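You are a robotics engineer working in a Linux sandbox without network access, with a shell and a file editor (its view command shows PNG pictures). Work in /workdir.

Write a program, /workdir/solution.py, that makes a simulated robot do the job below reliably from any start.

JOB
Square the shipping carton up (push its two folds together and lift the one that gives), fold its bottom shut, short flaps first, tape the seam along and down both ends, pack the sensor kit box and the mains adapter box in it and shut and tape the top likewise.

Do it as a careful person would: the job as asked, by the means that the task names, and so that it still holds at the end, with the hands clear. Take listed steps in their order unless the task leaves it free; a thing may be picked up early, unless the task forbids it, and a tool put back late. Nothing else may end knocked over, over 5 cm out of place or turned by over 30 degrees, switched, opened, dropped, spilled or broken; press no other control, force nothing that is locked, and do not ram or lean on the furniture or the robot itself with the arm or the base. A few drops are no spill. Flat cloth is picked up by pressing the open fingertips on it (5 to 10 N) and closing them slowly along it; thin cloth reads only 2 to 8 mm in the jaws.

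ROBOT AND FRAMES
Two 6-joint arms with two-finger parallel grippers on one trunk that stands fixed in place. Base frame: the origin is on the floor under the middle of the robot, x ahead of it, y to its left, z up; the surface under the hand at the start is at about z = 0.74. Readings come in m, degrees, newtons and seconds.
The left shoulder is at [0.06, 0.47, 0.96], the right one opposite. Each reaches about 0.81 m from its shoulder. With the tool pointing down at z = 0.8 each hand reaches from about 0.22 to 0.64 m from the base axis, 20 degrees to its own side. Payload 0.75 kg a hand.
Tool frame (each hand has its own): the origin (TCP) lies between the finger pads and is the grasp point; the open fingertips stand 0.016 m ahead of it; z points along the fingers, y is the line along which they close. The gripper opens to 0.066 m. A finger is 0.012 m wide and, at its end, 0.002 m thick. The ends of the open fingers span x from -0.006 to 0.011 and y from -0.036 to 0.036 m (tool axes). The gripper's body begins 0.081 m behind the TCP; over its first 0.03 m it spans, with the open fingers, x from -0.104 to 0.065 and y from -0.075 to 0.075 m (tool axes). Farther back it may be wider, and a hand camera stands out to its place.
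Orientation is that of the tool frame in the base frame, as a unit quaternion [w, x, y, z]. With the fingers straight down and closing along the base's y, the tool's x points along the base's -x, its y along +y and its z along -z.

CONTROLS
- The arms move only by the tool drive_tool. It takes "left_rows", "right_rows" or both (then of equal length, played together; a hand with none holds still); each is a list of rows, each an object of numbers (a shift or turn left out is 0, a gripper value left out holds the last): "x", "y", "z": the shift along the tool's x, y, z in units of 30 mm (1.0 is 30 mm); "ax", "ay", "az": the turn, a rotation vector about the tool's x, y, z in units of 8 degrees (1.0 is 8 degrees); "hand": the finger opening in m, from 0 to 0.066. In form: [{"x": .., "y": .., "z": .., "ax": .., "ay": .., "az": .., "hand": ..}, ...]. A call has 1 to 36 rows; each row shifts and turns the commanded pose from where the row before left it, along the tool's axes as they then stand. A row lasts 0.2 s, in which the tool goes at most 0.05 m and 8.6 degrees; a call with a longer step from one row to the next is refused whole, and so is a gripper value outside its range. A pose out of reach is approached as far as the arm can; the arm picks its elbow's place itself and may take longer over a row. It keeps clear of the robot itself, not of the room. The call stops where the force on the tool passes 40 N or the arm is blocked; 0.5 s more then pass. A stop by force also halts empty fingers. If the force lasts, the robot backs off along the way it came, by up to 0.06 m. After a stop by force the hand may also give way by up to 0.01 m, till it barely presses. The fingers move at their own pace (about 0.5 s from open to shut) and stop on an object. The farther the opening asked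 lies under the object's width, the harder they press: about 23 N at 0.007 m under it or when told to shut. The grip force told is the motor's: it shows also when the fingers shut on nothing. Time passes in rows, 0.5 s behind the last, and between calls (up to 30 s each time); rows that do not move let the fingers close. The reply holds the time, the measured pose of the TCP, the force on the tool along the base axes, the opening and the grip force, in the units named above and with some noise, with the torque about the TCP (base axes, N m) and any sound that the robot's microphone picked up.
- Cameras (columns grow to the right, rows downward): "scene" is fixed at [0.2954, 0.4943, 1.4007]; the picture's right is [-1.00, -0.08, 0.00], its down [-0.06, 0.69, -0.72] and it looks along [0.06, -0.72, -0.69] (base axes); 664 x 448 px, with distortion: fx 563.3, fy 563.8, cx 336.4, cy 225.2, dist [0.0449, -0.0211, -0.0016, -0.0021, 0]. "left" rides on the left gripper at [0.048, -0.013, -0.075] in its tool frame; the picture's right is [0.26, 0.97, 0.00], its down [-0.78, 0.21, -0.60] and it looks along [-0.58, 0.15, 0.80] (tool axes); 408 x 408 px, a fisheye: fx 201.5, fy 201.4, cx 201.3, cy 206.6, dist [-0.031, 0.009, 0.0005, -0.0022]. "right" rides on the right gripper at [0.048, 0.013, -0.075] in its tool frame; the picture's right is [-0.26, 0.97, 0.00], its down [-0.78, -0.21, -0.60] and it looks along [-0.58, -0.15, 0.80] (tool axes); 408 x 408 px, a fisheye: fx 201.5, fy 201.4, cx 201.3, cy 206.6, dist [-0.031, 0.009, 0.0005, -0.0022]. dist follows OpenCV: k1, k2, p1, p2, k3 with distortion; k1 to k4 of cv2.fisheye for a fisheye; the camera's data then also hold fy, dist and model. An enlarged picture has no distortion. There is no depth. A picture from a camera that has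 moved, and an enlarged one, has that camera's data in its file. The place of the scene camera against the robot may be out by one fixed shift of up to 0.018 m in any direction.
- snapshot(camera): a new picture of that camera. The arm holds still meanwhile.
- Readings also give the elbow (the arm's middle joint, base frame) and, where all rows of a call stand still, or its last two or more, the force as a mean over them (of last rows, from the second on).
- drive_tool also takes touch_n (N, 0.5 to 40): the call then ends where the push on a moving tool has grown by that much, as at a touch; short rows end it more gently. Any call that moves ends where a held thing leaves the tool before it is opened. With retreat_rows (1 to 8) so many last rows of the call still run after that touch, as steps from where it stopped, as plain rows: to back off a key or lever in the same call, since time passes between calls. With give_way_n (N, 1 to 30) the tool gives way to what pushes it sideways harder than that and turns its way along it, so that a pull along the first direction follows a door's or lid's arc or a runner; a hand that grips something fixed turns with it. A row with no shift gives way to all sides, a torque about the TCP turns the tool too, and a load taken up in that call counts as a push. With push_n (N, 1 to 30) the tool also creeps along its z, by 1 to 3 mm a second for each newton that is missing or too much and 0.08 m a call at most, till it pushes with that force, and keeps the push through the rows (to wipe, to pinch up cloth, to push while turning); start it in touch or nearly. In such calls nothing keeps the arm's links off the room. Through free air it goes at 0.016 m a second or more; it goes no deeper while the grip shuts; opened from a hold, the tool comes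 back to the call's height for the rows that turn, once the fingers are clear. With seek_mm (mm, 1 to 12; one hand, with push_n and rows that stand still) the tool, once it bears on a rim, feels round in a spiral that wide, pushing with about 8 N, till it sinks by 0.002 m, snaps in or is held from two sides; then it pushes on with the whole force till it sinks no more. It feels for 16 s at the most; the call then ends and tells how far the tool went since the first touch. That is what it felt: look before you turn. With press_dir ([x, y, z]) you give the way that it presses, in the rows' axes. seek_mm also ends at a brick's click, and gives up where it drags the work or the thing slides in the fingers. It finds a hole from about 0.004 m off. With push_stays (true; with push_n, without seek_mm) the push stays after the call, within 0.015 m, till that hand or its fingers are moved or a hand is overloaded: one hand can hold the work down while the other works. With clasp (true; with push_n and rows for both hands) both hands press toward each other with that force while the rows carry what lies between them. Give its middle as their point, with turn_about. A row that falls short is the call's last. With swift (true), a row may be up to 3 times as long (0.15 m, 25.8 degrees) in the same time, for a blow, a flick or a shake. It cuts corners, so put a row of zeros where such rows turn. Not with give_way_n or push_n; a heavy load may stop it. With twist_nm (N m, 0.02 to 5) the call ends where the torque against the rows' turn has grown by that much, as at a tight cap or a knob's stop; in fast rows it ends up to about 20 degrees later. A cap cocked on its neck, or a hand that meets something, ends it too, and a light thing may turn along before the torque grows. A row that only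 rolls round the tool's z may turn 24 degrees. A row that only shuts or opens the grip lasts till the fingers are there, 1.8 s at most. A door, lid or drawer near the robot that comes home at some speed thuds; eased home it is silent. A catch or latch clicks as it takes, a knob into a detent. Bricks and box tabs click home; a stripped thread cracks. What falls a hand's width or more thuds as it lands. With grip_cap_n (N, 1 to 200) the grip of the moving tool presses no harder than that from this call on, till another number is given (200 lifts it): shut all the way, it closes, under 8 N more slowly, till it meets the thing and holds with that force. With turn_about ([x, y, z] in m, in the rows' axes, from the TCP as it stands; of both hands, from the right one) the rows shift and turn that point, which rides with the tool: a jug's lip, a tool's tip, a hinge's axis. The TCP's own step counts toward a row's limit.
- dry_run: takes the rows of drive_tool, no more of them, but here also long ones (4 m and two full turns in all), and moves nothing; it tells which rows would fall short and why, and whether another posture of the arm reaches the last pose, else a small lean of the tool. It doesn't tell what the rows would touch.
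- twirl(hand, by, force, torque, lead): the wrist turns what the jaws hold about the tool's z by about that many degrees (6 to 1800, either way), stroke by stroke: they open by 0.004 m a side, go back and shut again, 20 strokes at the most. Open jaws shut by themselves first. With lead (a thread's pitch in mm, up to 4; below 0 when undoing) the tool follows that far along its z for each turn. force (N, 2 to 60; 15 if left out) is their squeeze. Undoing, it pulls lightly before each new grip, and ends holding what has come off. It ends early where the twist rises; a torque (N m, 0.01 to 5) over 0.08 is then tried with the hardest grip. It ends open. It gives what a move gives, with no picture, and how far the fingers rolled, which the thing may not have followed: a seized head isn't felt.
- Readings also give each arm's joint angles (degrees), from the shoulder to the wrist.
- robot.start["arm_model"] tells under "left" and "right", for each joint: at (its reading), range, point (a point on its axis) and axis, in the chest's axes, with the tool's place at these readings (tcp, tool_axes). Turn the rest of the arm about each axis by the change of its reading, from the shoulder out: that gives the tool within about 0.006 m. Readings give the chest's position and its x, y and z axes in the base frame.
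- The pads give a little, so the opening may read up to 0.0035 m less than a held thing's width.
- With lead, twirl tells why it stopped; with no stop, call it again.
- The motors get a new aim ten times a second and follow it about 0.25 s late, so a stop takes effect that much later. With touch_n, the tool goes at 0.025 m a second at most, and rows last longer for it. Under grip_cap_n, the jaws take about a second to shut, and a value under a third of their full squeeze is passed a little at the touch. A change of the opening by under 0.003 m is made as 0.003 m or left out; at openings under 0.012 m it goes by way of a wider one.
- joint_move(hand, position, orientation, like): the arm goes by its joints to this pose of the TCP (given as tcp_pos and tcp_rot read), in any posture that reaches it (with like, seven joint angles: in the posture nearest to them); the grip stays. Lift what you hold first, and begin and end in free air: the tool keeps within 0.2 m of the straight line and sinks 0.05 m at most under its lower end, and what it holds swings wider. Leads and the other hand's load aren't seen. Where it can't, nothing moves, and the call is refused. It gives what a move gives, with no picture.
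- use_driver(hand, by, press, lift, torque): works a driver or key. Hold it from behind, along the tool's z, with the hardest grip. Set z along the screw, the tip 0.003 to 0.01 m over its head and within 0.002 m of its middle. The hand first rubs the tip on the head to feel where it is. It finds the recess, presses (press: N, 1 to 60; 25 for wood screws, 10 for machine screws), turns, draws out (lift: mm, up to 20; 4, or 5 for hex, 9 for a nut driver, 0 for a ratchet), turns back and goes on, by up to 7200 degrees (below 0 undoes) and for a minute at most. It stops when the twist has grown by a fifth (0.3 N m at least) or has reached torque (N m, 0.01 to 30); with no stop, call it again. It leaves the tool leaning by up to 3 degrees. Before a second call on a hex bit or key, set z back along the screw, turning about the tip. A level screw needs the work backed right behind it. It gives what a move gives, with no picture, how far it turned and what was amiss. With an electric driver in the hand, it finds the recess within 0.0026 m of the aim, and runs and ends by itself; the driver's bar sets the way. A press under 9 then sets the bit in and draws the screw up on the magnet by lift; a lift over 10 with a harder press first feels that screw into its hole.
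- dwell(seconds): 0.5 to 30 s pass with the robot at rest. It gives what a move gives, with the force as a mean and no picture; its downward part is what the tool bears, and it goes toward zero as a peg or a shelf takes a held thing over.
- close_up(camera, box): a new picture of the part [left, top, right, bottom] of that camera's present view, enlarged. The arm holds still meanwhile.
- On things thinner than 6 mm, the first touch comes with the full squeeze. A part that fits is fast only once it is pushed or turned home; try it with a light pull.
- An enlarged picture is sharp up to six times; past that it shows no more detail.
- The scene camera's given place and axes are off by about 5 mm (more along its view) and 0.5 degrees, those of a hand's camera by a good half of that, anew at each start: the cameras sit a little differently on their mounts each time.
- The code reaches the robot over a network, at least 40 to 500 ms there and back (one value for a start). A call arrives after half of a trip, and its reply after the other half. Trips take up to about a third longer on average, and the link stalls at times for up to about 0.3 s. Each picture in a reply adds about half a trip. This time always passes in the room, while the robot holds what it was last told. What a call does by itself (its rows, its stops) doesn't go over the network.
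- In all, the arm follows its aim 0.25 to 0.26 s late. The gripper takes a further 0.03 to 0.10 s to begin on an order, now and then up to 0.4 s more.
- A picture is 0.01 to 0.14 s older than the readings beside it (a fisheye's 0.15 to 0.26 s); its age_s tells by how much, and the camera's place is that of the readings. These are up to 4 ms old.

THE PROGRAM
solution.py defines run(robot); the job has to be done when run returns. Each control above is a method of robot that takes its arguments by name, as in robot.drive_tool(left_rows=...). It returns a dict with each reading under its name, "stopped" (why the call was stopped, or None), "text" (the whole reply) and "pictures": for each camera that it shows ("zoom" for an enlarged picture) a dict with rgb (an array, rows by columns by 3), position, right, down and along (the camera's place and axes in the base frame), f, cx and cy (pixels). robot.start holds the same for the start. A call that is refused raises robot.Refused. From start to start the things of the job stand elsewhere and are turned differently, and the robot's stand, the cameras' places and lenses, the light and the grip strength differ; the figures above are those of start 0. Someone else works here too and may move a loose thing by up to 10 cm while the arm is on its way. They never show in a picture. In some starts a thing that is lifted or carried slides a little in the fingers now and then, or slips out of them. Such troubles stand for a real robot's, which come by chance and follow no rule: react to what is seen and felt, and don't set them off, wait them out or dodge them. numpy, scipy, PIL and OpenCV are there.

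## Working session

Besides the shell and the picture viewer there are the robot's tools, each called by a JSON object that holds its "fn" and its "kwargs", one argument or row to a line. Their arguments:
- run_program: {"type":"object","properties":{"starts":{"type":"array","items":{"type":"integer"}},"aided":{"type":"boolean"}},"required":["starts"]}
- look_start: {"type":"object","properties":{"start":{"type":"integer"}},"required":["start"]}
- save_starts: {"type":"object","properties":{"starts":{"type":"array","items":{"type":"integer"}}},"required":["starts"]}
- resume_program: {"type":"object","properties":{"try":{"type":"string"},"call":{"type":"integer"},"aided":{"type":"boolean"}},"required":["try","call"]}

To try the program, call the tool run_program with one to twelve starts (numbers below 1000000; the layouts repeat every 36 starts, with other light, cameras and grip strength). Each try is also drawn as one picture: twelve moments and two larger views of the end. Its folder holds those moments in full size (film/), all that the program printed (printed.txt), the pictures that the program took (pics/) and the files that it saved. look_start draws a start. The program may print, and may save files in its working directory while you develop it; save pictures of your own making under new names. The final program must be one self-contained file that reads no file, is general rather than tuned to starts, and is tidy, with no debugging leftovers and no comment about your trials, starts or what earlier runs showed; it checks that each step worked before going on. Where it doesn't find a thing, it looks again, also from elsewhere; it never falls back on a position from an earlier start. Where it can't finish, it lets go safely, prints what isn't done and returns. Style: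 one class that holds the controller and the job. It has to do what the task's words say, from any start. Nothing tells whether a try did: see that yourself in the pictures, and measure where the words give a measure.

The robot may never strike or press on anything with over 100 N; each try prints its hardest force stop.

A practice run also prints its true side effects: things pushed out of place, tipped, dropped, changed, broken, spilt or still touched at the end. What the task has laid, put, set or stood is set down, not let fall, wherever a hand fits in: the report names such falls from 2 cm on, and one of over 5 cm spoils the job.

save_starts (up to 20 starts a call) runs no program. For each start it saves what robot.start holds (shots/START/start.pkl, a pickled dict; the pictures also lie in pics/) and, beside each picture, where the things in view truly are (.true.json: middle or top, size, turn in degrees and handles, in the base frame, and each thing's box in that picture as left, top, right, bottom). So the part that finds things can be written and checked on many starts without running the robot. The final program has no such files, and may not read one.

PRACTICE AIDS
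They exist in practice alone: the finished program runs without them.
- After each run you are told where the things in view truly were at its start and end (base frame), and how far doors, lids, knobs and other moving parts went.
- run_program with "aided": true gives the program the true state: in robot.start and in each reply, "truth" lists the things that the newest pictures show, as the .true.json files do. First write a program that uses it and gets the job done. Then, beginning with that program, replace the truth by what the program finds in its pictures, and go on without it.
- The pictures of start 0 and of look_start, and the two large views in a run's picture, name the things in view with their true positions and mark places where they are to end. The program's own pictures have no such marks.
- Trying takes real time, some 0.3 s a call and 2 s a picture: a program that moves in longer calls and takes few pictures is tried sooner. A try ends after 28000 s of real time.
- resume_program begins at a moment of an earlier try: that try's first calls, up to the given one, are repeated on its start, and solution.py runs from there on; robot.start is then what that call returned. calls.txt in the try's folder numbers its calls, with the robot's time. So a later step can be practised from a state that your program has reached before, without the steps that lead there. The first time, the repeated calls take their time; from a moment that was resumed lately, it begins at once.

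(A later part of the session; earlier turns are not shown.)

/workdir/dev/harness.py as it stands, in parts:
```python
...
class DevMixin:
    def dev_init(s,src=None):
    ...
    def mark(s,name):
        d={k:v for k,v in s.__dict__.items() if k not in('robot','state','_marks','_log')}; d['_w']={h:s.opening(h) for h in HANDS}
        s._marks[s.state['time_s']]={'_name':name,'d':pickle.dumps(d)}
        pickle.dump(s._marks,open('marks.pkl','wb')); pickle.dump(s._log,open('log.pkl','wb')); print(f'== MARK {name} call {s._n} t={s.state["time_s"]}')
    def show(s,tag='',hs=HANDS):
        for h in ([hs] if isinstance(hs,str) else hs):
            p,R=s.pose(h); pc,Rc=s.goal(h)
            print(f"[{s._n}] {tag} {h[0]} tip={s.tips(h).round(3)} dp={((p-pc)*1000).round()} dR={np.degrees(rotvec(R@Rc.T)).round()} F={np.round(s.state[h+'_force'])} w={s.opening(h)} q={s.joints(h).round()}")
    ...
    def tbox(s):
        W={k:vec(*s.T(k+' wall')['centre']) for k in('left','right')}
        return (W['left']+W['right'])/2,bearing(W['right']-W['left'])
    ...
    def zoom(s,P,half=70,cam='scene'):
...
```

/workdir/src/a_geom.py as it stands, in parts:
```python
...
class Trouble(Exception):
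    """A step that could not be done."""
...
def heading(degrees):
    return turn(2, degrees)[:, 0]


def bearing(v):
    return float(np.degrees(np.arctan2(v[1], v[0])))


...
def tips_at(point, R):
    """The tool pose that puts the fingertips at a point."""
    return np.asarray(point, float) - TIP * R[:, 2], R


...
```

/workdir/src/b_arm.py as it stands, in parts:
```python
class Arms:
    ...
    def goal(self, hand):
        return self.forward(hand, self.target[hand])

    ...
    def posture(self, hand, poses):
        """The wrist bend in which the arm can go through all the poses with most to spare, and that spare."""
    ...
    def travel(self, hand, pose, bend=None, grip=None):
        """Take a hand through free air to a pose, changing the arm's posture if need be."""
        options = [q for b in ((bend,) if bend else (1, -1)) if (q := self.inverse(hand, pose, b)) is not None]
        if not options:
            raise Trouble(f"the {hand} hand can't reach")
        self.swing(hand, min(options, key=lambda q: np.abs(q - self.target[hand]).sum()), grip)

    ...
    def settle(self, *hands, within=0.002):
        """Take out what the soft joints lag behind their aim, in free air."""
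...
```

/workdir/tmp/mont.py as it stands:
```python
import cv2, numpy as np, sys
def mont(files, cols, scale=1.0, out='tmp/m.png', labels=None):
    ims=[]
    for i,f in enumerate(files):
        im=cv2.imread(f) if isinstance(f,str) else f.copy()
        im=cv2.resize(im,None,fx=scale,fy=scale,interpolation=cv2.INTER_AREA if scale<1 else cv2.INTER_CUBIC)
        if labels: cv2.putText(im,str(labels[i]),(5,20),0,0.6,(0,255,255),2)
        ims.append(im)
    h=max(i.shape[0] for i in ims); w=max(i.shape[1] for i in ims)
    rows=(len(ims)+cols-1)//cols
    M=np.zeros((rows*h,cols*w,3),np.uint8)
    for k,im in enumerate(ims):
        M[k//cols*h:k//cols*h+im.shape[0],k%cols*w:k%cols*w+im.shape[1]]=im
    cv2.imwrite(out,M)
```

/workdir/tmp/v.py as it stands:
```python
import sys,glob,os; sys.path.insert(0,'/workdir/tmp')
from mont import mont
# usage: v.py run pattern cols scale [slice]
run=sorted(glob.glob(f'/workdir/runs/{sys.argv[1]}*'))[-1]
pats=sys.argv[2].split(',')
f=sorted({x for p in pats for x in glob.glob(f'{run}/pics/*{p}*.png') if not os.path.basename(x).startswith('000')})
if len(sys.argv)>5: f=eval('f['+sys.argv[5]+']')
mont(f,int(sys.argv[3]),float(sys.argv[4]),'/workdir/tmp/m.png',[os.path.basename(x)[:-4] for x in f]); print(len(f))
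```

{"fn": "resume_program", "kwargs": {
  "try": "037_start9",
  "call": 77,
  "aided": true
}}

```text
start 9: the program crashed; ended at 209 s after 27 calls; force stops 0; side effects: pk carton back bottom is still touched; picture: runs/038_start9/film.png
truly, at the start (base frame, m): sensor kit box middle [0.631, 0.087, 0.76], turned 86.0 degrees; shipping carton inside top [0.406, -0.058, 0.818], turned -90.0 degrees; mains adapter box middle [0.5, 0.184, 0.76], turned 149.0 degrees; shipping carton back bottom flap middle [0.36, -0.208, 0.751], turned to 0.0 degrees (shut 90.0, open 0.0); shipping carton left bottom flap middle [0.366, -0.028, 0.748], turned to 0.0 degrees (shut 90.0, open 0.0); shipping carton front bottom flap middle [0.361, -0.058, 0.742], turned to 0.0 degrees (shut 90.0, open 0.0); blue patch lead middle [0.363, 0.322, 0.743]; shipping carton right bottom flap middle [0.364, -0.238, 0.744], turned to -0.0 degrees (shut 90.0, open 0.0); shipping carton back wall middle [0.449, -0.209, 0.751], turned to 178.0 degrees (shut 90.0, open 0.0); shipping carton left wall middle [0.45, -0.029, 0.748], turned to 2.0 degrees (shut 90.0, open 0.0); blue patch plug middle [0.472, 0.298, 0.746], turned -90.0 degrees; shipping carton right wall middle [0.449, -0.239, 0.744], turned to 2.0 degrees (shut 90.0, open 0.0); blue patch plug middle [0.472, 0.346, 0.746], turned -90.0 degrees; shipping carton left top flap middle [0.535, -0.029, 0.748], turned to 0.0 degrees (shut 90.0, open 0.0); shipping carton back top flap middle [0.538, -0.209, 0.751], turned to 0.0 degrees (shut 90.0, open 0.0); shipping carton front top flap middle [0.539, -0.059, 0.742], turned to 0.0 degrees (shut 90.0, open 0.0)
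truly, at the end (base frame, m): shipping carton middle [0.228, 0.016, 0.863], turned -106.0 degrees; sensor kit box middle [0.646, 0.088, 0.76], turned 95.0 degrees; shipping carton inside top [0.302, -0.005, 0.907], turned -106.0 degrees; mains adapter box middle [0.523, 0.164, 0.76], turned 153.0 degrees; shipping carton back bottom flap middle [0.377, -0.02, 0.951], turned to 0.8 degrees (shut 90.0, open 0.0); shipping carton back wall middle [0.377, -0.02, 0.863], turned to 87.6 degrees (shut 90.0, open 0.0); shipping carton right bottom flap middle [0.282, -0.068, 0.903], turned to 98.9 degrees (shut 90.0, open 0.0); shipping carton left bottom flap middle [0.323, 0.064, 0.903], turned to 98.9 degrees (shut 90.0, open 0.0); shipping carton front bottom flap middle [0.227, 0.016, 0.951], turned to -1.2 degrees (shut 90.0, open 0.0); shipping carton right wall middle [0.274, -0.105, 0.863], turned to 92.4 degrees (shut 90.0, open 0.0); shipping carton left wall middle [0.332, 0.101, 0.863], turned to 92.4 degrees (shut 90.0, open 0.0); shipping carton back top flap middle [0.39, -0.023, 0.776], turned to -19.6 degrees (shut 90.0, open 0.0); shipping carton right top flap middle [0.274, -0.105, 0.778], turned to 0.3 degrees (shut 90.0, open 0.0); shipping carton left top flap middle [0.331, 0.101, 0.778], turned to 0.4 degrees (shut 90.0, open 0.0); shipping carton front top flap middle [0.224, 0.017, 0.774], turned to -5.4 degrees (shut 90.0, open 0.0); blue patch plug middle [0.472, 0.298, 0.746], turned -90.0 degrees
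truly, parts that move: shipping carton back bottom flap turns from 90 (shut) to 0 (open) degrees: 0 at the start, -1.1 to 5.2 on the way, 0.8 at the end; shipping carton left bottom flap turns from 90 (shut) to 0 (open) degrees: 0 at the start, 0 to 172 on the way, 98.9 at the end; shipping carton front bottom flap turns from 90 (shut) to 0 (open) degrees: 0 at the start, -2.1 to 0.9 on the way, -1.2 at the end; shipping carton right bottom flap turns from 90 (shut) to 0 (open) degrees: -0 at the start, -0 to 172 on the way, 98.9 at the end; shipping carton back wall turns from 90 (shut) to 0 (open) degrees: 178 at the start, 87.5 to 178 on the way, 87.6 at the end; shipping carton left wall turns from 90 (shut) to 0 (open) degrees: 2 at the start, 2 to 92.4 on the way, 92.4 at the end; shipping carton right wall turns from 90 (shut) to 0 (open) degrees: 2 at the start, 2 to 92.5 on the way, 92.4 at the end; shipping carton left top flap turns from 90 (shut) to 0 (open) degrees: 0 at the start, 0 to 0.4 on the way, 0.4 at the end
restored down 170.9 172.8
[78]  wall 88 bot L131 R128 F1 B0 top L0 R0 F-0 B4 c=[ 0.37  -0.06   0.866] yaw=-101 tilt=90
{'left': (1, np.float64(34.89789594614039)), 'right': (1, np.float64(28.34063527689944))}
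left ['', '', '', '', '', 'N:11:8', 'N:11:8 M:12:5', 'N:11:8 M:12:6']
right ['', '', '', '', '', 'N:11:8', 'N:11:8 M:12:5', 'N:11:8 M:12:6']
[81] pinch wall 89 bot L172 R172 F1 B0 top L0 R0 F0 B1 c=[ 0.372 -0.061  0.868] yaw=-101 tilt=90
[81] pinch l tip=[0.416 0.031 0.881] dp=[-9. -5. -6.] dR=[ 0.  1. -1.] F=[-4.  3.  1.] w=0.007 q=[53. 33. 75. -7. 54. 46.]
[81] pinch r tip=[ 0.38  -0.167  0.88 ] dp=[-5.  1. -8.] dR=[-0.  1.  0.] F=[ 3.  6. -0.] w=0.008 q=[ 49.  13. 108. -16.  45.  71.]
[84] open wall 90 bot L139 R133 F1 B0 top L0 R0 F0 B2 c=[ 0.372 -0.062  0.866] yaw=-102 tilt=90
[86] up wall 89 bot L99 R99 F1 B0 top L0 R0 F0 B1 c=[ 0.37  -0.058  0.866] yaw=-101 tilt=90
== MARK short call 87 t=182.4
{'left': (1, np.float64(37.82890059151814)), 'right': (1, np.float64(18.638389582409623))}
[94] 0 wall 88 bot L99 R99 F-1 B1 top L0 R0 F0 B1 c=[ 0.313 -0.012  0.864] yaw=-86 tilt=88
[96] 20 wall 88 bot L99 R99 F-1 B2 top L0 R0 F0 B0 c=[ 0.303 -0.009  0.864] yaw=-90 tilt=88
[98] 40 wall 90 bot L99 R99 F-1 B5 top L0 R-0 F0 B-2 c=[ 0.306 -0.008  0.864] yaw=-97 tilt=88
[100] 60 wall 92 bot L99 R99 F-1 B5 top L0 R-1 F-5 B-8 c=[ 0.306 -0.008  0.864] yaw=-102 tilt=89
[102] 80 wall 92 bot L99 R99 F-1 B-1 top L0 R-0 F-5 B-19 c=[ 0.302 -0.002  0.863] yaw=-105 tilt=90
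[104] 92 wall 92 bot L99 R99 F-1 B1 top L0 R0 F-5 B-20 c=[ 0.303 -0.002  0.863] yaw=-106 tilt=90
Traceback (most recent call last):
  File "solution.py", line 36, in run
    d.go(0.01,**{h:W[h][k+1] for h in HANDS},push={h:5*arc(n[h],0,a,0,0)[1] for h in HANDS}); d.fl(a); guard()
                                                                                                       ~~~~~^^
  File "solution.py", line 12, in guard
    if max(np.linalg.norm(d.state[h+'_force']) for h in HANDS)>28: raise Trouble('force')
                                                                   ^^^^^^^^^^^^^^^^^^^^^^
<run_path>.Trouble: force
```

```bash
cd /workdir; tail -30 runs/038_start9/calls.txt | cut -c1-150
```

```text
75 171.3 s snapshot
76 172.1 s snapshot
77 172.8 s close_up
78 173.4 s snapshot
79 174.8 s drive_tool
80 176.5 s drive_tool
81 177.0 s snapshot
82 177.7 s close_up
83 180.2 s drive_tool
84 180.7 s snapshot
85 182.4 s drive_tool
86 182.8 s snapshot
87 183.5 s close_up
88 188.0 s drive_tool
89 191.6 s drive_tool
90 193.0 s drive_tool
91 194.3 s drive_tool
92 195.7 s drive_tool
93 197.4 s drive_tool
94 197.8 s snapshot
95 199.6 s drive_tool
96 200.0 s snapshot
97 201.7 s drive_tool
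98 202.2 s snapshot
99 204.2 s drive_tool
100 204.6 s snapshot
101 206.5 s drive_tool
102 206.9 s snapshot
103 208.5 s drive_tool
104 209.0 s snapshot
```

View /workdir/runs/038_start9/film.png

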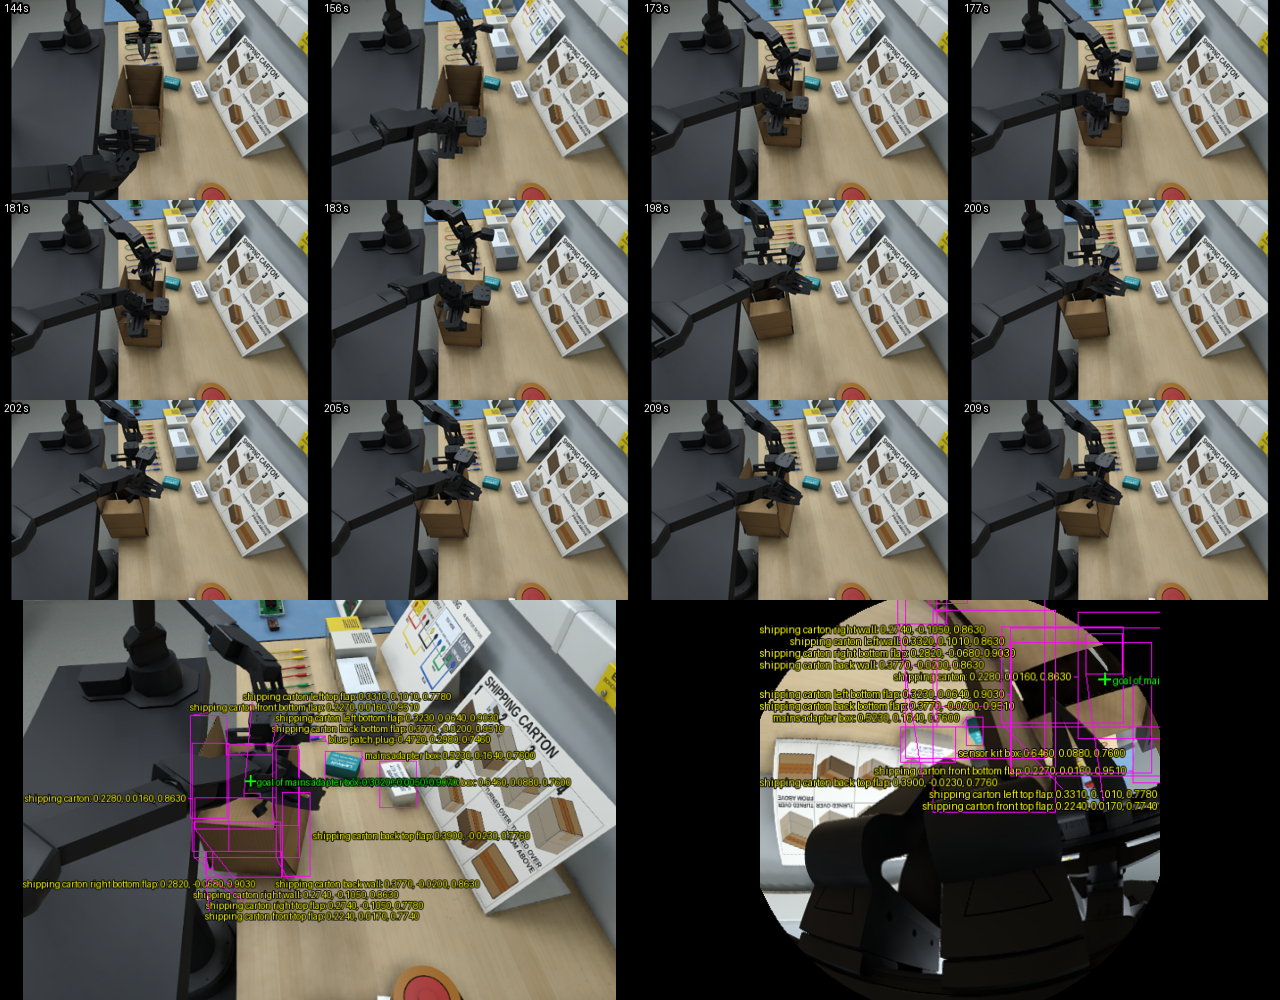

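```bash
cd /workdir; cat > solution.py <<'EOF'
for f in ('src/a_geom','src/b_arm','dev/harness'): exec(open(f'/workdir/{f}.py').read())
class D(DevMixin,Arms): pass
def run(robot):
    d=D(robot); d.dev_init('038'); d.fl()
    def frame():
        c,yaw=d.tbox(); c[2]=0.9135; t=heading(yaw+180); return c,t,np.cross(Z,t)
    def arc(n,half,phi,r,off):
        a=np.radians(phi); along=Z*np.cos(a)-n*np.sin(a); face=n*np.cos(a)+Z*np.sin(a)
        return c+n*half+along*r+face*off,-face
    def guard():
        if max(np.linalg.norm(d.state[h+'_force']) for h in HANDS)>28: raise Trouble('force')
    d.go(**{h:(d.goal(h)[0]+Z*0.07+Y*SIDE[h]*0.02,d.goal(h)[1]) for h in HANDS},grip={h:0 for h in HANDS}); d.fl()
    c,t,w=frame(); c[2]=0.9165
    n={'left':w,'right':-w}; R={'left':aim(bearing(-t)+10,55),'right':aim(bearing(t)-25,55)}; sh={'left':t*0.01,'right':-t*0.01}
    ang=(0,20,40,60,80,92)
    W={h:[tips_at(arc(n[h],0.0715,0,0.058,0.035)[0]+sh[h],R[h])]+[tips_at(arc(n[h],0.0715,a,0.058,0.008)[0]+sh[h]*(1+a/90),R[h]) for a in ang] for h in HANDS}
    b={h:d.posture(h,W[h]) for h in HANDS}; print(b)
    for h in HANDS: d.travel(h,W[h][0],b[h][0]); d.fl(h)
    d.settle(*HANDS)
    for k,a in enumerate(ang):
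        d.go(0.01,**{h:W[h][k+1] for h in HANDS},push={h:5*arc(n[h],0,a,0,0)[1] for h in HANDS}); d.fl(a); guard()
    d.show('shut'); d.zoom(c,110); d.mark('shut')
    d.go(0.012,**{h:[W[h][-3],(W[h][-4][0]+n[h]*0.02+Z*0.04,R[h])] for h in HANDS},push={h:0*Z for h in HANDS}); d.fl('free'); d.zoom(c,110); d.mark('free')
EOF
python3 dev/offline.py 038 short 2>&1 | grep -v '^\[' | tail -5
```

```text
restored short 182.4 182.4
{'left': (1, np.float64(37.82890059151814)), 'right': (1, np.float64(18.638389582409623))}
== MARK shut call 109 t=200.7
== MARK free call 112 t=203.0
```

{"fn": "resume_program", "kwargs": {
  "try": "038_start9",
  "call": 87,
  "aided": true
}}

```text
start 9: the program ran to its end; ended at 219 s after 26 calls; force stops 0; side effects: none; picture: runs/039_start9/film.png
truly, at the start (base frame, m): sensor kit box middle [0.631, 0.087, 0.76], turned 86.0 degrees; shipping carton inside top [0.406, -0.058, 0.818], turned -90.0 degrees; mains adapter box middle [0.5, 0.184, 0.76], turned 149.0 degrees; shipping carton back bottom flap middle [0.36, -0.208, 0.751], turned to 0.0 degrees (shut 90.0, open 0.0); shipping carton left bottom flap middle [0.366, -0.028, 0.748], turned to 0.0 degrees (shut 90.0, open 0.0); shipping carton front bottom flap middle [0.361, -0.058, 0.742], turned to 0.0 degrees (shut 90.0, open 0.0); blue patch lead middle [0.363, 0.322, 0.743]; shipping carton right bottom flap middle [0.364, -0.238, 0.744], turned to -0.0 degrees (shut 90.0, open 0.0); shipping carton back wall middle [0.449, -0.209, 0.751], turned to 178.0 degrees (shut 90.0, open 0.0); shipping carton left wall middle [0.45, -0.029, 0.748], turned to 2.0 degrees (shut 90.0, open 0.0); blue patch plug middle [0.472, 0.298, 0.746],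 turned -90.0 degrees; shipping carton right wall middle [0.449, -0.239, 0.744], turned to 2.0 degrees (shut 90.0, open 0.0); blue patch plug middle [0.472, 0.346, 0.746], turned -90.0 degrees; shipping carton left top flap middle [0.535, -0.029, 0.748], turned to 0.0 degrees (shut 90.0, open 0.0); shipping carton back top flap middle [0.538, -0.209, 0.751], turned to 0.0 degrees (shut 90.0, open 0.0); shipping carton front top flap middle [0.539, -0.059, 0.742], turned to 0.0 degrees (shut 90.0, open 0.0)
truly, at the end (base frame, m): shipping carton middle [0.307, -0.029, 0.866], turned -116.0 degrees; sensor kit box middle [0.646, 0.088, 0.76], turned 95.0 degrees; shipping carton inside top [0.376, -0.063, 0.911], turned -116.0 degrees; mains adapter box middle [0.523, 0.164, 0.76], turned 153.0 degrees; shipping carton back bottom flap middle [0.416, -0.088, 0.942], turned to 49.6 degrees (shut 90.0, open 0.0); shipping carton front bottom flap middle [0.331, -0.041, 0.944], turned to 46.1 degrees (shut 90.0, open 0.0); shipping carton right bottom flap middle [0.345, -0.128, 0.907], turned to 99.3 degrees (shut 90.0, open 0.0); shipping carton left bottom flap middle [0.404, -0.003, 0.907], turned to 99.1 degrees (shut 90.0, open 0.0); shipping carton back wall middle [0.442, -0.101, 0.866], turned to 91.8 degrees (shut 90.0, open 0.0); shipping carton left wall middle [0.422, 0.031, 0.866], turned to 88.2 degrees (shut 90.0, open 0.0); shipping carton right wall middle [0.327, -0.161, 0.866], turned to 88.2 degrees (shut 90.0, open 0.0); shipping carton front top flap middle [0.307, -0.029, 0.778], turned to 1.2 degrees (shut 90.0, open 0.0); shipping carton back top flap middle [0.442, -0.101, 0.778], turned to 1.1 degrees (shut 90.0, open 0.0); shipping carton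 left top flap middle [0.422, 0.031, 0.782], turned to 0.0 degrees (shut 90.0, open 0.0); shipping carton right top flap middle [0.327, -0.161, 0.782], turned to 0.4 degrees (shut 90.0, open 0.0); red tape gun middle [0.526, -0.412, 0.769], turned -12.0 degrees
truly, parts that move: shipping carton back bottom flap turns from 90 (shut) to 0 (open) degrees: 0 at the start, 0 to 90.6 on the way, 49.6 at the end; shipping carton left bottom flap turns from 90 (shut) to 0 (open) degrees: 0 at the start, 0 to 172 on the way, 99.1 at the end; shipping carton front bottom flap turns from 90 (shut) to 0 (open) degrees: 0 at the start, 0 to 86.4 on the way, 46.1 at the end; shipping carton right bottom flap turns from 90 (shut) to 0 (open) degrees: -0 at the start, -0 to 172 on the way, 99.3 at the end; shipping carton back wall turns from 90 (shut) to 0 (open) degrees: 178 at the start, 87.5 to 178 on the way, 91.8 at the end; shipping carton left wall turns from 90 (shut) to 0 (open) degrees: 2 at the start, 2 to 92.5 on the way, 88.2 at the end; shipping carton right wall turns from 90 (shut) to 0 (open) degrees: 2 at the start, 2 to 92.5 on the way, 88.2 at the end; shipping carton left top flap turns from 90 (shut) to 0 (open) degrees: 0 at the start, 0 to 0 on the way, 0 at the end
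restored short 182.4 183.5
[88]  wall 89 bot L99 R99 F1 B0 top L0 R0 F0 B1 c=[ 0.37  -0.058  0.866] yaw=-101 tilt=90
[90]  wall 89 bot L99 R99 F1 B0 top L0 R0 F0 B1 c=[ 0.37  -0.058  0.866] yaw=-101 tilt=90
{'left': (1, np.float64(37.82890059151814)), 'right': (1, np.float64(18.638389582409623))}
[92] left wall 89 bot L99 R99 F1 B0 top L0 R0 F0 B1 c=[ 0.37  -0.058  0.866] yaw=-101 tilt=90
[94] right wall 89 bot L99 R99 F1 B2 top L0 R0 F1 B1 c=[ 0.37  -0.058  0.866] yaw=-101 tilt=90
[99] 0 wall 92 bot L99 R99 F15 B20 top L0 R0 F1 B1 c=[ 0.371 -0.052  0.866] yaw=-111 tilt=90
[101] 20 wall 92 bot L99 R99 F18 B34 top L0 R0 F0 B1 c=[ 0.378 -0.061  0.866] yaw=-116 tilt=90
[103] 40 wall 89 bot L99 R99 F34 B48 top L0 R0 F2 B1 c=[ 0.374 -0.064  0.866] yaw=-116 tilt=90
[105] 60 wall 88 bot L99 R99 F52 B67 top L0 R0 F1 B1 c=[ 0.374 -0.066  0.866] yaw=-116 tilt=90
[107] 80 wall 87 bot L99 R99 F72 B83 top L0 R0 F2 B1 c=[ 0.372 -0.066  0.866] yaw=-116 tilt=90
[109] 92 wall 87 bot L99 R99 F86 B91 top L0 R0 F2 B1 c=[ 0.372 -0.066  0.866] yaw=-116 tilt=90
[109] shut l tip=[ 0.355 -0.041  0.929] dp=[-7. -5.  6.] dR=[-1. -1. -1.] F=[ 0. -4. 10.] w=0.0 q=[ 52.  30.  77.  30.  48. -55.]
[109] shut r tip=[ 0.38  -0.084  0.923] dp=[ 1. -3.  1.] dR=[ 0.  1. -1.] F=[-1. -1. 13.] w=0.0 q=[ 49.  11. 107.   6.  28.  -8.]
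== MARK shut call 110 t=213.1
[112] free wall 88 bot L99 R99 F46 B50 top L0 R0 F1 B1 c=[ 0.374 -0.065  0.866] yaw=-116 tilt=90
== MARK free call 113 t=217.3
```

```bash
cd /workdir; ls runs | head -50 | tr '\n' ' '; cat tmp/k2.py | head -60; for r in 003 004 005 006 007 008; do ls runs/${r}*/pics | tr '\n' ' '; echo; done; python3 -c "
import json
for t in json.load(open('shots/0/pics/000_scene.true.json')):
    if 'gun' in t['name']: print(t)" 2>/dev/null || ls shots/0/pics
```

```text
003_start18 004_start6 005_start13 006_start6 007_start6 008_start6 009_start6 010_start6 011_start6 012_start6 013_start6 014_start6 015_start6 016_start9 017_start9 018_start9 019_start9 020_start9 021_start9 022_start9 023_start9 024_start9 025_start6 025_start9 026_start9 027_start9 028_start9 029_start9 030_start9 031_start9 032_start9 033_start9 034_start9 035_start9 036_start9 037_start9 038_start9 039_start9 import sys; sys.path.insert(0,'/workdir/dev')
from lib import *
m=pickle.load(open('/workdir/shots/0/start.pkl','rb'))['arm_model']; ch={h:Chain(m[h]) for h in m}
def gunpose(P,t,lam,beta=60,grip=0.196):
    l=np.radians(lam); u=-np.cos(l)*Z-np.sin(l)*t; v=-(np.cos(l)*t-np.sin(l)*Z); w=np.cross(u,v)
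    G=np.column_stack([u,v,w]); return P-G@A([grip,-0.033,0.003]),G@aim(0,beta,180)
def prof(c,psi,zt,l0,l1,l2,beta=60):
    t=rv(Z,psi)@X; c=A([c[0],c[1],zt]); a=c-t*0.12; b=c+t*0.12
    K=[(a-0.055*Z,l0),(a+0.0125*Z,(l0+l1)/2),(a+0.04*t+0.0125*Z,l1),(b+0.0125*Z,l1),(b-0.01*Z,l2),(b-0.055*Z,l2),(b-0.055*Z,30)]
    return [gunpose(P,t,l,beta) for P,l in K]
S=A([0.06,-0.47,0.96])
if __name__=='__main__':
 for beta in (60,90):
  for name,L in (('min',(-20,10,50)),('nat',(-45,30,85))):
   for c in ((0.38,0.0),(0.38,-0.06),(0.38,-0.12),(0.44,-0.06)):
    s=f'{beta} {name} {c}: '
    for psi in (110,125,140,155,170,185):
        worst=0; 
        for zt in (0.917,0.845):
            D=[np.linalg.norm(p-0.2*R[:,2]-S) for p,R in prof(c,psi,zt,*L,beta)]; worst=max(worst,max(D))
        s+=f'{psi}:{worst:.2f} '
    print(s)
 for beta,psi in ((60,140),(60,160),(90,140),(90,160)):
    q=[10,10,100,0,50,0]; print(beta,psi)
    for p,R in prof((0.38,-0.08),psi,0.917,-30,10,60,beta):
        q,e=ch['right'].ik(p,R,q,200); print('  ',q.round(),round(e,3))
000_left.json 000_left.png 000_right.json 000_right.png 000_scene.json 000_scene.png 001_zoom.json 001_zoom.png 002_zoom.json 002_zoom.png 003_zoom.json 003_zoom.png 004_zoom.json 004_zoom.png 005_zoom.json 005_zoom.png 006_zoom.json 006_zoom.png 007_zoom.json 007_zoom.png 
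000_left.json 000_left.png 000_right.json 000_right.png 000_scene.json 000_scene.png 009_right.json 009_right.png 010_scene.json 010_scene.png 012_right.json 012_right.png 013_zoom.json 013_zoom.png 015_right.json 015_right.png 016_zoom.json 016_zoom.png 018_right.json 018_right.png 019_zoom.json 019_zoom.png 022_right.json 022_right.png 023_zoom.json 023_zoom.png 026_right.json 026_right.png 027_zoom.json 027_zoom.png 
000_left.json 000_left.png 000_right.json 000_right.png 000_scene.json 000_scene.png 005_zoom.json 005_zoom.png 006_zoom.json 006_zoom.png 009_zoom.json 009_zoom.png 010_zoom.json 010_zoom.png 014_zoom.json 014_zoom.png 015_zoom.json 015_zoom.png 
000_left.json 000_left.png 000_right.json 000_right.png 000_scene.json 000_scene.png 002_left.json 002_left.png 003_right.json 003_right.png 004_scene.json 004_scene.png 012_left.json 012_left.png 013_right.json 013_right.png 017_scene.json 017_scene.png 024_scene.json 024_scene.png 
027_scene.json 027_scene.png 028_scene.json 028_scene.png 
000_left.json 000_left.png 000_right.json 000_right.png 000_scene.json 000_scene.png 004_right.json 004_right.png 006_right.json 006_right.png 007_zoom.json 007_zoom.png 013_zoom.json 013_zoom.png 014_right.json 014_right.png 019_zoom.json 019_zoom.png 020_right.json 020_right.png 
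000_left.json
000_left.png
000_left.true.json
000_right.json
000_right.png
000_right.true.json
000_scene.json
000_scene.png
000_scene.true.json
```

```bash
cd /workdir; python3 tmp/v.py 004 zoom 3 0.9; python3 -c "
import json
for s in (0,6,9):
  for f in ('scene','right'):
    J=json.load(open(f'shots/{s}/pics/000_{f}.true.json'))
    J=J if isinstance(J,list) else J.get('things',J)
    for t in J:
        if 'gun' in t['name']: print(s,t)"
```

```text
5
0 {'name': 'red tape gun', 'centre': [0.502, -0.491, 0.769], 'size': [0.307, 0.125, 0.058], 'yaw': 17.0, 'tilt': 0, 'foot_top_z': [0.74, 0.798], 'handles': [[0.418, -0.535, 0.769]], 'box': [198, 90, 348, 142]}
0 {'name': 'red tape gun', 'centre': [0.502, -0.491, 0.769], 'size': [0.307, 0.125, 0.058], 'yaw': 17.0, 'tilt': 0, 'foot_top_z': [0.74, 0.798], 'handles': [[0.418, -0.535, 0.769]], 'box': [63, 106, 165, 245]}
```

View /workdir/tmp/m.png

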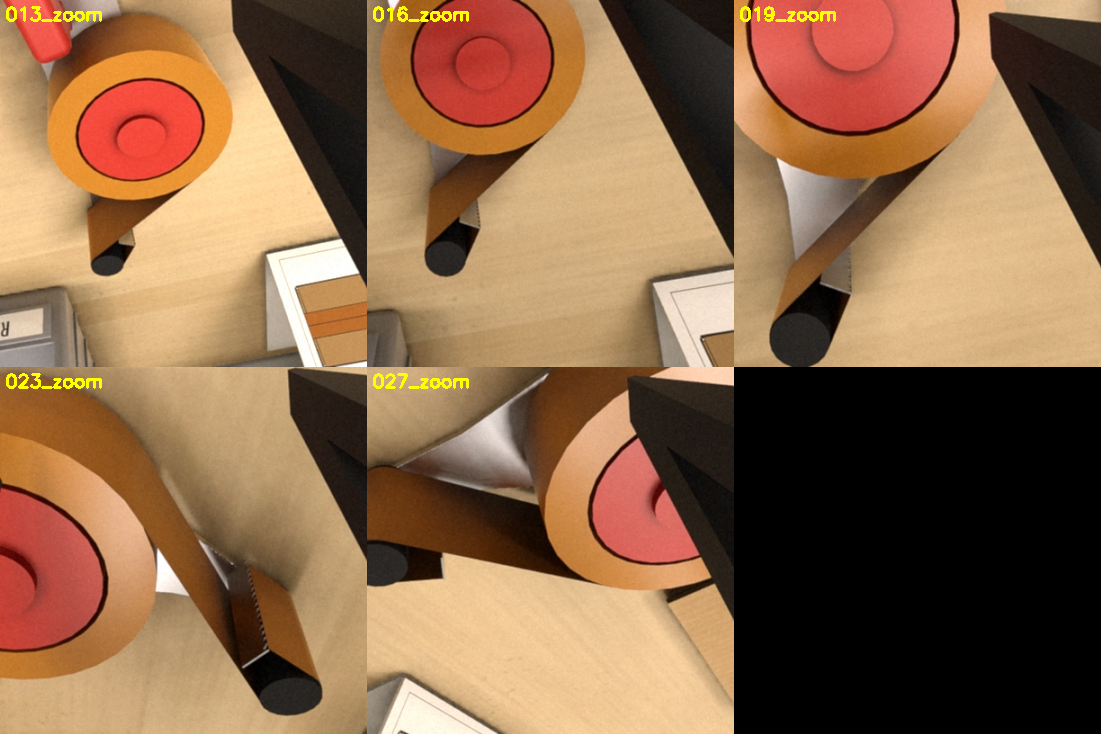

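```bash
cd /workdir; ls runs/012*; for r in 008 009 010 011 012 013 014 015; do echo "--- $r"; grep -i 'gun' runs/${r}*/printed.txt | cut -c1-200 | head -5; done
```

```text
calls.txt
film
film.png
pics
printed.txt
solution.py
--- 008
gun [0.434, -0.455, 0.769] yaw=8.0 tilt=0 h=[[0.344, -0.485, 0.769]]
gun [0.434, -0.455, 0.769] yaw=8.0 tilt=0 h=[[0.344, -0.485, 0.769]]
gun [0.434, -0.455, 0.769] yaw=8.0 tilt=0 h=[[0.344, -0.485, 0.769]]
gun [0.434, -0.455, 0.769] yaw=8.0 tilt=0 h=[[0.344, -0.485, 0.769]]
[0.39, 0.19, -3.09] [-0.02, -0.08, 0.03] gun [0.434, -0.455, 0.769] yaw=8.0 tilt=0 h=[[0.344, -0.485, 0.769]]
--- 009
--- 010
gun [0.434, -0.455, 0.769] yaw=8.0 tilt=0 h=[[0.344, -0.485, 0.769]]
gun [0.435, -0.467, 0.769] yaw=10.0 tilt=0 h=[[0.346, -0.501, 0.769]]
gun [0.435, -0.466, 0.8] yaw=10.0 tilt=1 h=[[0.346, -0.5, 0.802]]
gun [0.433, -0.464, 0.877] yaw=10.0 tilt=2 h=[[0.344, -0.497, 0.878]]
[0.47, -0.83, -6.14] [-0.12, 0.24, 0.05] gun [0.434, -0.464, 0.878] yaw=10.0 tilt=2 h=[[0.345, -0.497, 0.879]]
--- 011
    d.jmove('right',*P,s[0]); d.show('vert',['right']); print(gun(d))
--- 012
gun [0.626, -0.416, 0.975] yaw=-20.0 tilt=89 h=[[0.604, -0.415, 1.068]]
gun [0.626, -0.415, 0.975] yaw=-16.0 tilt=89 h=[[0.604, -0.414, 1.068]]
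    [0.08, 0.22, -0.02] gun [0.625, -0.413, 0.895] yaw=-2.0 tilt=90 h=[[0.605, -0.413, 0.988]]
    [-0.16, 0.48, 0.02] gun [0.625, -0.412, 0.895] yaw=0.0 tilt=90 h=[[0.604, -0.412, 0.988]]
    [-0.13, 0.69, 0.04] gun [0.626, -0.411, 0.895] yaw=-1.0 tilt=90 h=[[0.604, -0.411, 0.988]]
--- 013
--- 014
gun [0.516, -0.235, 0.995] yaw=6.0 tilt=90 h=[[0.494, -0.235, 1.087]]
gun [0.516, -0.234, 0.996] yaw=9.0 tilt=90 h=[[0.494, -0.234, 1.088]]
    [-0.05, 0.16, 0.02] gun [0.517, -0.234, 0.942] yaw=11.0 tilt=91 h=[[0.495, -0.234, 1.034]]
    [-0.07, 0.11, -0.01] gun [0.518, -0.234, 0.922] yaw=10.0 tilt=91 h=[[0.495, -0.234, 1.015]]
    [-0.04, 0.15, 0.04] gun [0.517, -0.234, 0.912] yaw=11.0 tilt=91 h=[[0.495, -0.234, 1.005]]
--- 015
gun [0.435, -0.042, 0.99] yaw=-39.0 tilt=89 h=[[0.414, -0.04, 1.082]] rw=2 rtf=-0 bw=178 bbf=0 btf=0 ltf=0 lw=2 ftf=0 lbf=0 fbf=0 | c=[0.376, -0.065, 0.742] yaw=-90.0 tilt=0
0.79 [0.4, -0.6, -0.9] [-0.04, 0.13, 0.03] gun [0.437, -0.041, 0.916] yaw=-21.0 tilt=89 h=[[0.416, -0.04, 1.009]]
0.78 [-0.2, 0.3, -1.1] [-0.06, 0.09, 0.0] gun [0.437, -0.041, 0.907] yaw=-19.0 tilt=89 h=[[0.416, -0.039, 1.0]]
0.77 [0.8, -0.1, 4.0] [-0.16, 0.38, 0.07] gun [0.438, -0.038, 0.906] yaw=3.0 tilt=90 h=[[0.417, -0.038, 0.999]]
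0.765 [0.8, 1.5, 5.7] [-0.17, 0.4, 0.01] gun [0.439, -0.038, 0.905] yaw=-5.0 tilt=90 h=[[0.418, -0.037, 0.998]]
```

```bash
cd /workdir; cat runs/010*/solution.py | head -30; cat runs/015*/solution.py | head -30;  python3 tmp/v.py 015 zoom,right 3 0.6
```

```text
import sys; sys.path.insert(0,'/workdir/dev')
from lib import *
def run(robot):
    d=Dev(robot)
    d.move(left=([0.3,0.45,1.1],DOWN))
    G=rv(Z,8); H=A([0.344,-0.485,0.769])
    R=aim(8,45); p=H+G@A([0.038,0,-0.003])
    d.move(right=(p+[0,0,0.1],R)); d.show('above',['right'])
    q,e=d.ch['right'].ik(p+[0,0,0.06],R,[0,20,150,0,-30,0]); print(q)
    d.jmove('right',p+[0,0,0.06],R,q); d.show('above',['right']); d.snap('right'); print(gun(d))
    d.move(right=(p,R),step=0.015); d.show('at',['right']); d.snap('right')
    look(d,'scene',p)
    d.grip('right',0.0); d.show('shut',['right']); print(gun(d))
    d.move(right=(p+[0,0,0.04],R),step=0.005); d.show('lift',['right']); print(gun(d))
    d.move(right=(p+[0,0,0.12],R),step=0.01); d.show('lift',['right']); print(gun(d))
    r=d.call('dwell',seconds=3); print(r['right_mean force'],r['right_wrist_torque'],gun(d))
    look(d,'scene',p+[0.05,0,0.1],90); d.snap('right')
    # gun frame -> tool
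    Rg=G.T@R; pg=G.T@(p-H)-A([0.234,-0.033,0])
    def at(roller,Gw): return (A(roller)+Gw@pg,Gw@Rg)
    Gv=np.column_stack([-Z,X,-Y])
    d.move(right=(p+[0,0,0.25],R),step=0.02); d.show('up',['right']); print(gun(d))
    d.move(right=at([0.56,-0.38,0.83],Gv),step=0.02,ang=5); d.show('vert',['right']); print(gun(d))
    look(d,'scene',[0.56,-0.38,0.93],120); d.snap('right'); print(gun(d))
import sys; sys.path.insert(0,'/workdir/dev')
from lib import *
def run(robot):
    d=Dev(robot)
    G=rv(Z,8); H=A([0.344,-0.485,0.769])
    R=aim(8,45); p=H+G@A([0.038,0,-0.003])
    Rg=G.T@R; pg=G.T@(p-H)-A([0.234,-0.033,0])
    def at(roller,lean=0):
        Gw=rv(Y,-lean)@np.column_stack([-Z,X,-Y]); return (A(roller)+Gw@pg,Gw@Rg)
    d.cmd['right']=(p+[0,0,0.12],R)
    goto(d,'right',[0.4,-0.4,1.08],aim(20,50))
    y=-0.025
    RL=aim(-90,45)
    goto(d,'left',*tip([0.46,0.035,0.85],RL),grip={'left':0.0})
    d.move(left=tip([0.46,0.035,0.742],RL),step=0.01); d.show('hold',['left'])
    P=at([0.38,y,0.87]); s=best_ik(d.ch['right'],*P)
    goto(d,'right',*P,s[0])
    sc=d.snap('scene'); print(gun(d),ang(d))
    def st(tag):
        print(tag,d.r['right_force'],d.r['right_wrist_torque'],gun(d))
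    for z in (0.79,0.78,0.77,0.765):
        d.move(right=at([0.38,y,z]),step=0.01); st(z)
    for x in (0.37,0.35,0.33,0.31,0.28):
        d.move(right=at([x,y,0.765]),step=0.005); st(x)
        if x in (0.33,0.28): d.snap('left'); look(d,'scene',[0.35,y,0.77],60,sc)
    d.move(right=at([x,y,0.83]),step=0.005); st('up')
    look(d,'scene',[0.35,y,0.77],60,sc)
4
```

View /workdir/tmp/m.png

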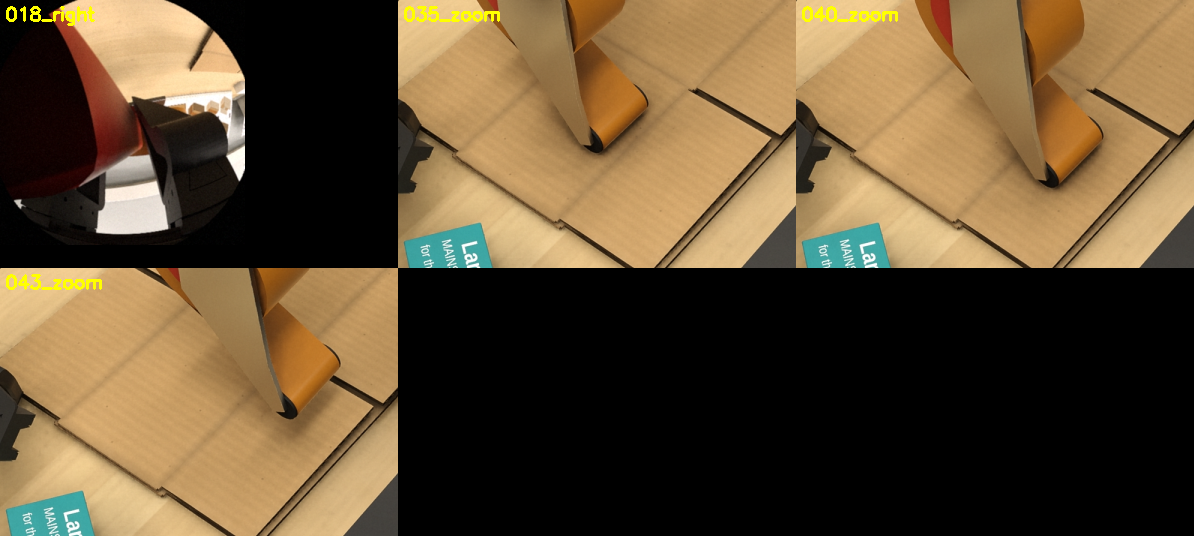

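```bash
cd /workdir; cat dev/fake.py | head -30; cat > tmp/k3.py <<'EOF'
import pickle
for f in ('src/a_geom','src/b_arm'): exec(open(f'/workdir/{f}.py').read())
class R0: start=pickle.load(open('/workdir/shots/9/start.pkl','rb'))
d=Arms(R0)
def gunpose(P,t,lam,beta,roll,grip=0.196):
    l=np.radians(lam); u=-np.cos(l)*Z-np.sin(l)*t; v=-(np.cos(l)*t-np.sin(l)*Z); w=np.cross(u,v)
    G=np.column_stack([u,v,w]); return P-G@vec(grip,-0.033,0.003),G@aim(0,beta,roll)
def prof(c,psi,zt,beta,roll,L=(-20,0,52,25)):
    t=heading(psi); c=vec(c[0],c[1],zt); a=c-t*0.12; b=c+t*0.12
    K=[(a-0.055*Z-0.03*t,L[0]),(a-0.055*Z,L[0]),(a+0.0125*Z,L[0]),(a+0.05*t+0.0125*Z,L[1]),(c+0.0125*Z,L[1]),(b+0.0125*Z,L[2]-15),(b-0.01*Z,L[2]),(b-0.055*Z,L[2]),(b-0.06*Z+0.01*t,L[3])]
    return [gunpose(P,t,l,beta,roll) for P,l in K]
if __name__=='__main__':
  for roll in (0,180):
    for beta in (45,65,90):
        print('roll',roll,'beta',beta)
        for c in ((0.38,0.0),(0.38,-0.1),(0.38,-0.2),(0.44,-0.05),(0.44,-0.15)):
            s=f'  {str(c):14}'
            for psi in (75,90,105,120,135,150,165,180,195):
                r=[d.posture('right',prof(c,psi,zt,beta,roll)) for zt in (0.917,0.845)]
                s+=f'{psi}:'+'/'.join('--' if b is None else f'{"+" if b>0 else "-"}{sp:.0f}' for b,sp in r).ljust(8)
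            print(s)
EOF
python3 tmp/k3.py
```

```text
# offline stand-in: perfect tracking, for checking reach of experiment scripts
import pickle,numpy as np
roll 0 beta 45
  (0.38, 0.0)   75:--/--   90:--/--   105:--/--   120:--/--   135:--/--   150:--/--   165:--/--   180:--/--   195:--/--   
  (0.38, -0.1)  75:--/--   90:--/--   105:--/--   120:--/--   135:--/--   150:--/--   165:--/--   180:--/--   195:--/--   
  (0.38, -0.2)  75:--/--   90:--/--   105:--/--   120:--/--   135:--/--   150:--/--   165:--/--   180:--/--   195:--/--   
  (0.44, -0.05) 75:--/--   90:--/--   105:--/--   120:--/--   135:--/--   150:--/--   165:--/--   180:--/--   195:--/--   
  (0.44, -0.15) 75:--/--   90:--/--   105:--/--   120:--/--   135:--/--   150:--/--   165:--/--   180:--/--   195:--/--   
roll 0 beta 65
  (0.38, 0.0)   75:--/--   90:--/--   105:--/--   120:--/--   135:--/--   150:--/--   165:--/--   180:--/--   195:--/--   
  (0.38, -0.1)  75:--/--   90:--/--   105:--/--   120:--/--   135:--/--   150:--/--   165:--/--   180:--/--   195:--/--   
  (0.38, -0.2)  75:--/--   90:--/--   105:--/--   120:--/--   135:--/--   150:--/--   165:--/--   180:--/--   195:--/--   
  (0.44, -0.05) 75:--/--   90:--/--   105:--/--   120:--/--   135:--/--   150:--/--   165:--/--   180:--/--   195:--/--   
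  (0.44, -0.15) 75:--/--   90:--/--   105:--/--   120:--/--   135:--/--   150:--/--   165:--/--   180:--/--   195:--/--   
roll 0 beta 90
  (0.38, 0.0)   75:--/--   90:--/--   105:--/--   120:--/--   135:--/--   150:--/--   165:--/--   180:--/--   195:--/--   
  (0.38, -0.1)  75:--/--   90:--/--   105:+2/+1   120:--/--   135:--/--   150:--/--   165:--/--   180:+5/+1   195:--/--   
  (0.38, -0.2)  75:--/--   90:+7/+3   105:--/--   120:--/--   135:--/--   150:--/--   165:--/--   180:+6/+3   195:--/--   
  (0.44, -0.05) 75:--/--   90:--/--   105:--/--   120:--/--   135:--/--   150:--/--   165:--/--   180:--/--   195:--/--   
  (0.44, -0.15) 75:--/--   90:--/--   105:--/--   120:--/--   135:--/--   150:--/--   165:+3/+1   180:--/--   195:--/--   
roll 180 beta 45
  (0.38, 0.0)   75:--/--   90:--/--   105:--/--   120:--/--   135:--/--   150:+25/+23 165:--/--   180:--/--   195:--/--   
  (0.38, -0.1)  75:--/--   90:--/--   105:--/--   120:--/--   135:+28/+24 150:+34/+22 165:--/--   180:--/--   195:--/--   
  (0.38, -0.2)  75:--/--   90:--/--   105:--/--   120:+31/+23 135:+36/+22 150:+34/+20 165:--/+13  180:--/--   195:--/--   
  (0.44, -0.05) 75:--/--   90:--/--   105:--/--   120:--/--   135:--/+11  150:--/--   165:--/--   180:--/--   195:--/--   
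  (0.44, -0.15) 75:--/--   90:--/--   105:--/--   120:+14/+13 135:+37/+24 150:--/+17  165:--/--   180:--/--   195:--/--   
roll 180 beta 65
  (0.38, 0.0)   75:--/--   90:--/--   105:--/--   120:--/--   135:+9/--   150:+8/--   165:--/--   180:--/--   195:--/--   
  (0.38, -0.1)  75:--/--   90:--/--   105:--/--   120:+5/--   135:+6/--   150:+5/--   165:--/--   180:--/--   195:--/--   
  (0.38, -0.2)  75:--/--   90:--/--   105:+8/--   120:+8/--   135:+7/--   150:+6/--   165:--/--   180:--/--   195:--/--   
  (0.44, -0.05) 75:--/--   90:--/--   105:--/--   120:--/--   135:+9/--   150:+6/--   165:--/--   180:--/--   195:--/--   
  (0.44, -0.15) 75:--/--   90:--/--   105:--/--   120:+7/--   135:+6/--   150:+2/--   165:--/--   180:--/--   195:--/--   
roll 180 beta 90
  (0.38, 0.0)   75:--/--   90:--/--   105:--/--   120:-5/--   135:-17/-19 150:-18/-28 165:-20/-14 180:--/--   195:--/--   
  (0.38, -0.1)  75:--/--   90:--/--   105:-14/-7  120:-22/-22 135:-20/-33 150:-22/-32 165:-24/-20 180:-5/-1   195:--/--   
  (0.38, -0.2)  75:--/--   90:-13/-9  105:-21/-21 120:-19/-30 135:-20/-31 150:-21/-24 165:-14/-13 180:-6/-3   195:--/--   
  (0.44, -0.05) 75:--/--   90:--/--   105:--/--   120:-19/-12 135:-17/-26 150:-19/-22 165:-6/-2   180:--/--   195:--/--   
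  (0.44, -0.15) 75:--/--   90:--/--   105:-23/-15 120:-20/-28 135:-21/-35 150:-23/-24 165:-14/-8  180:--/--   195:--/--   
```

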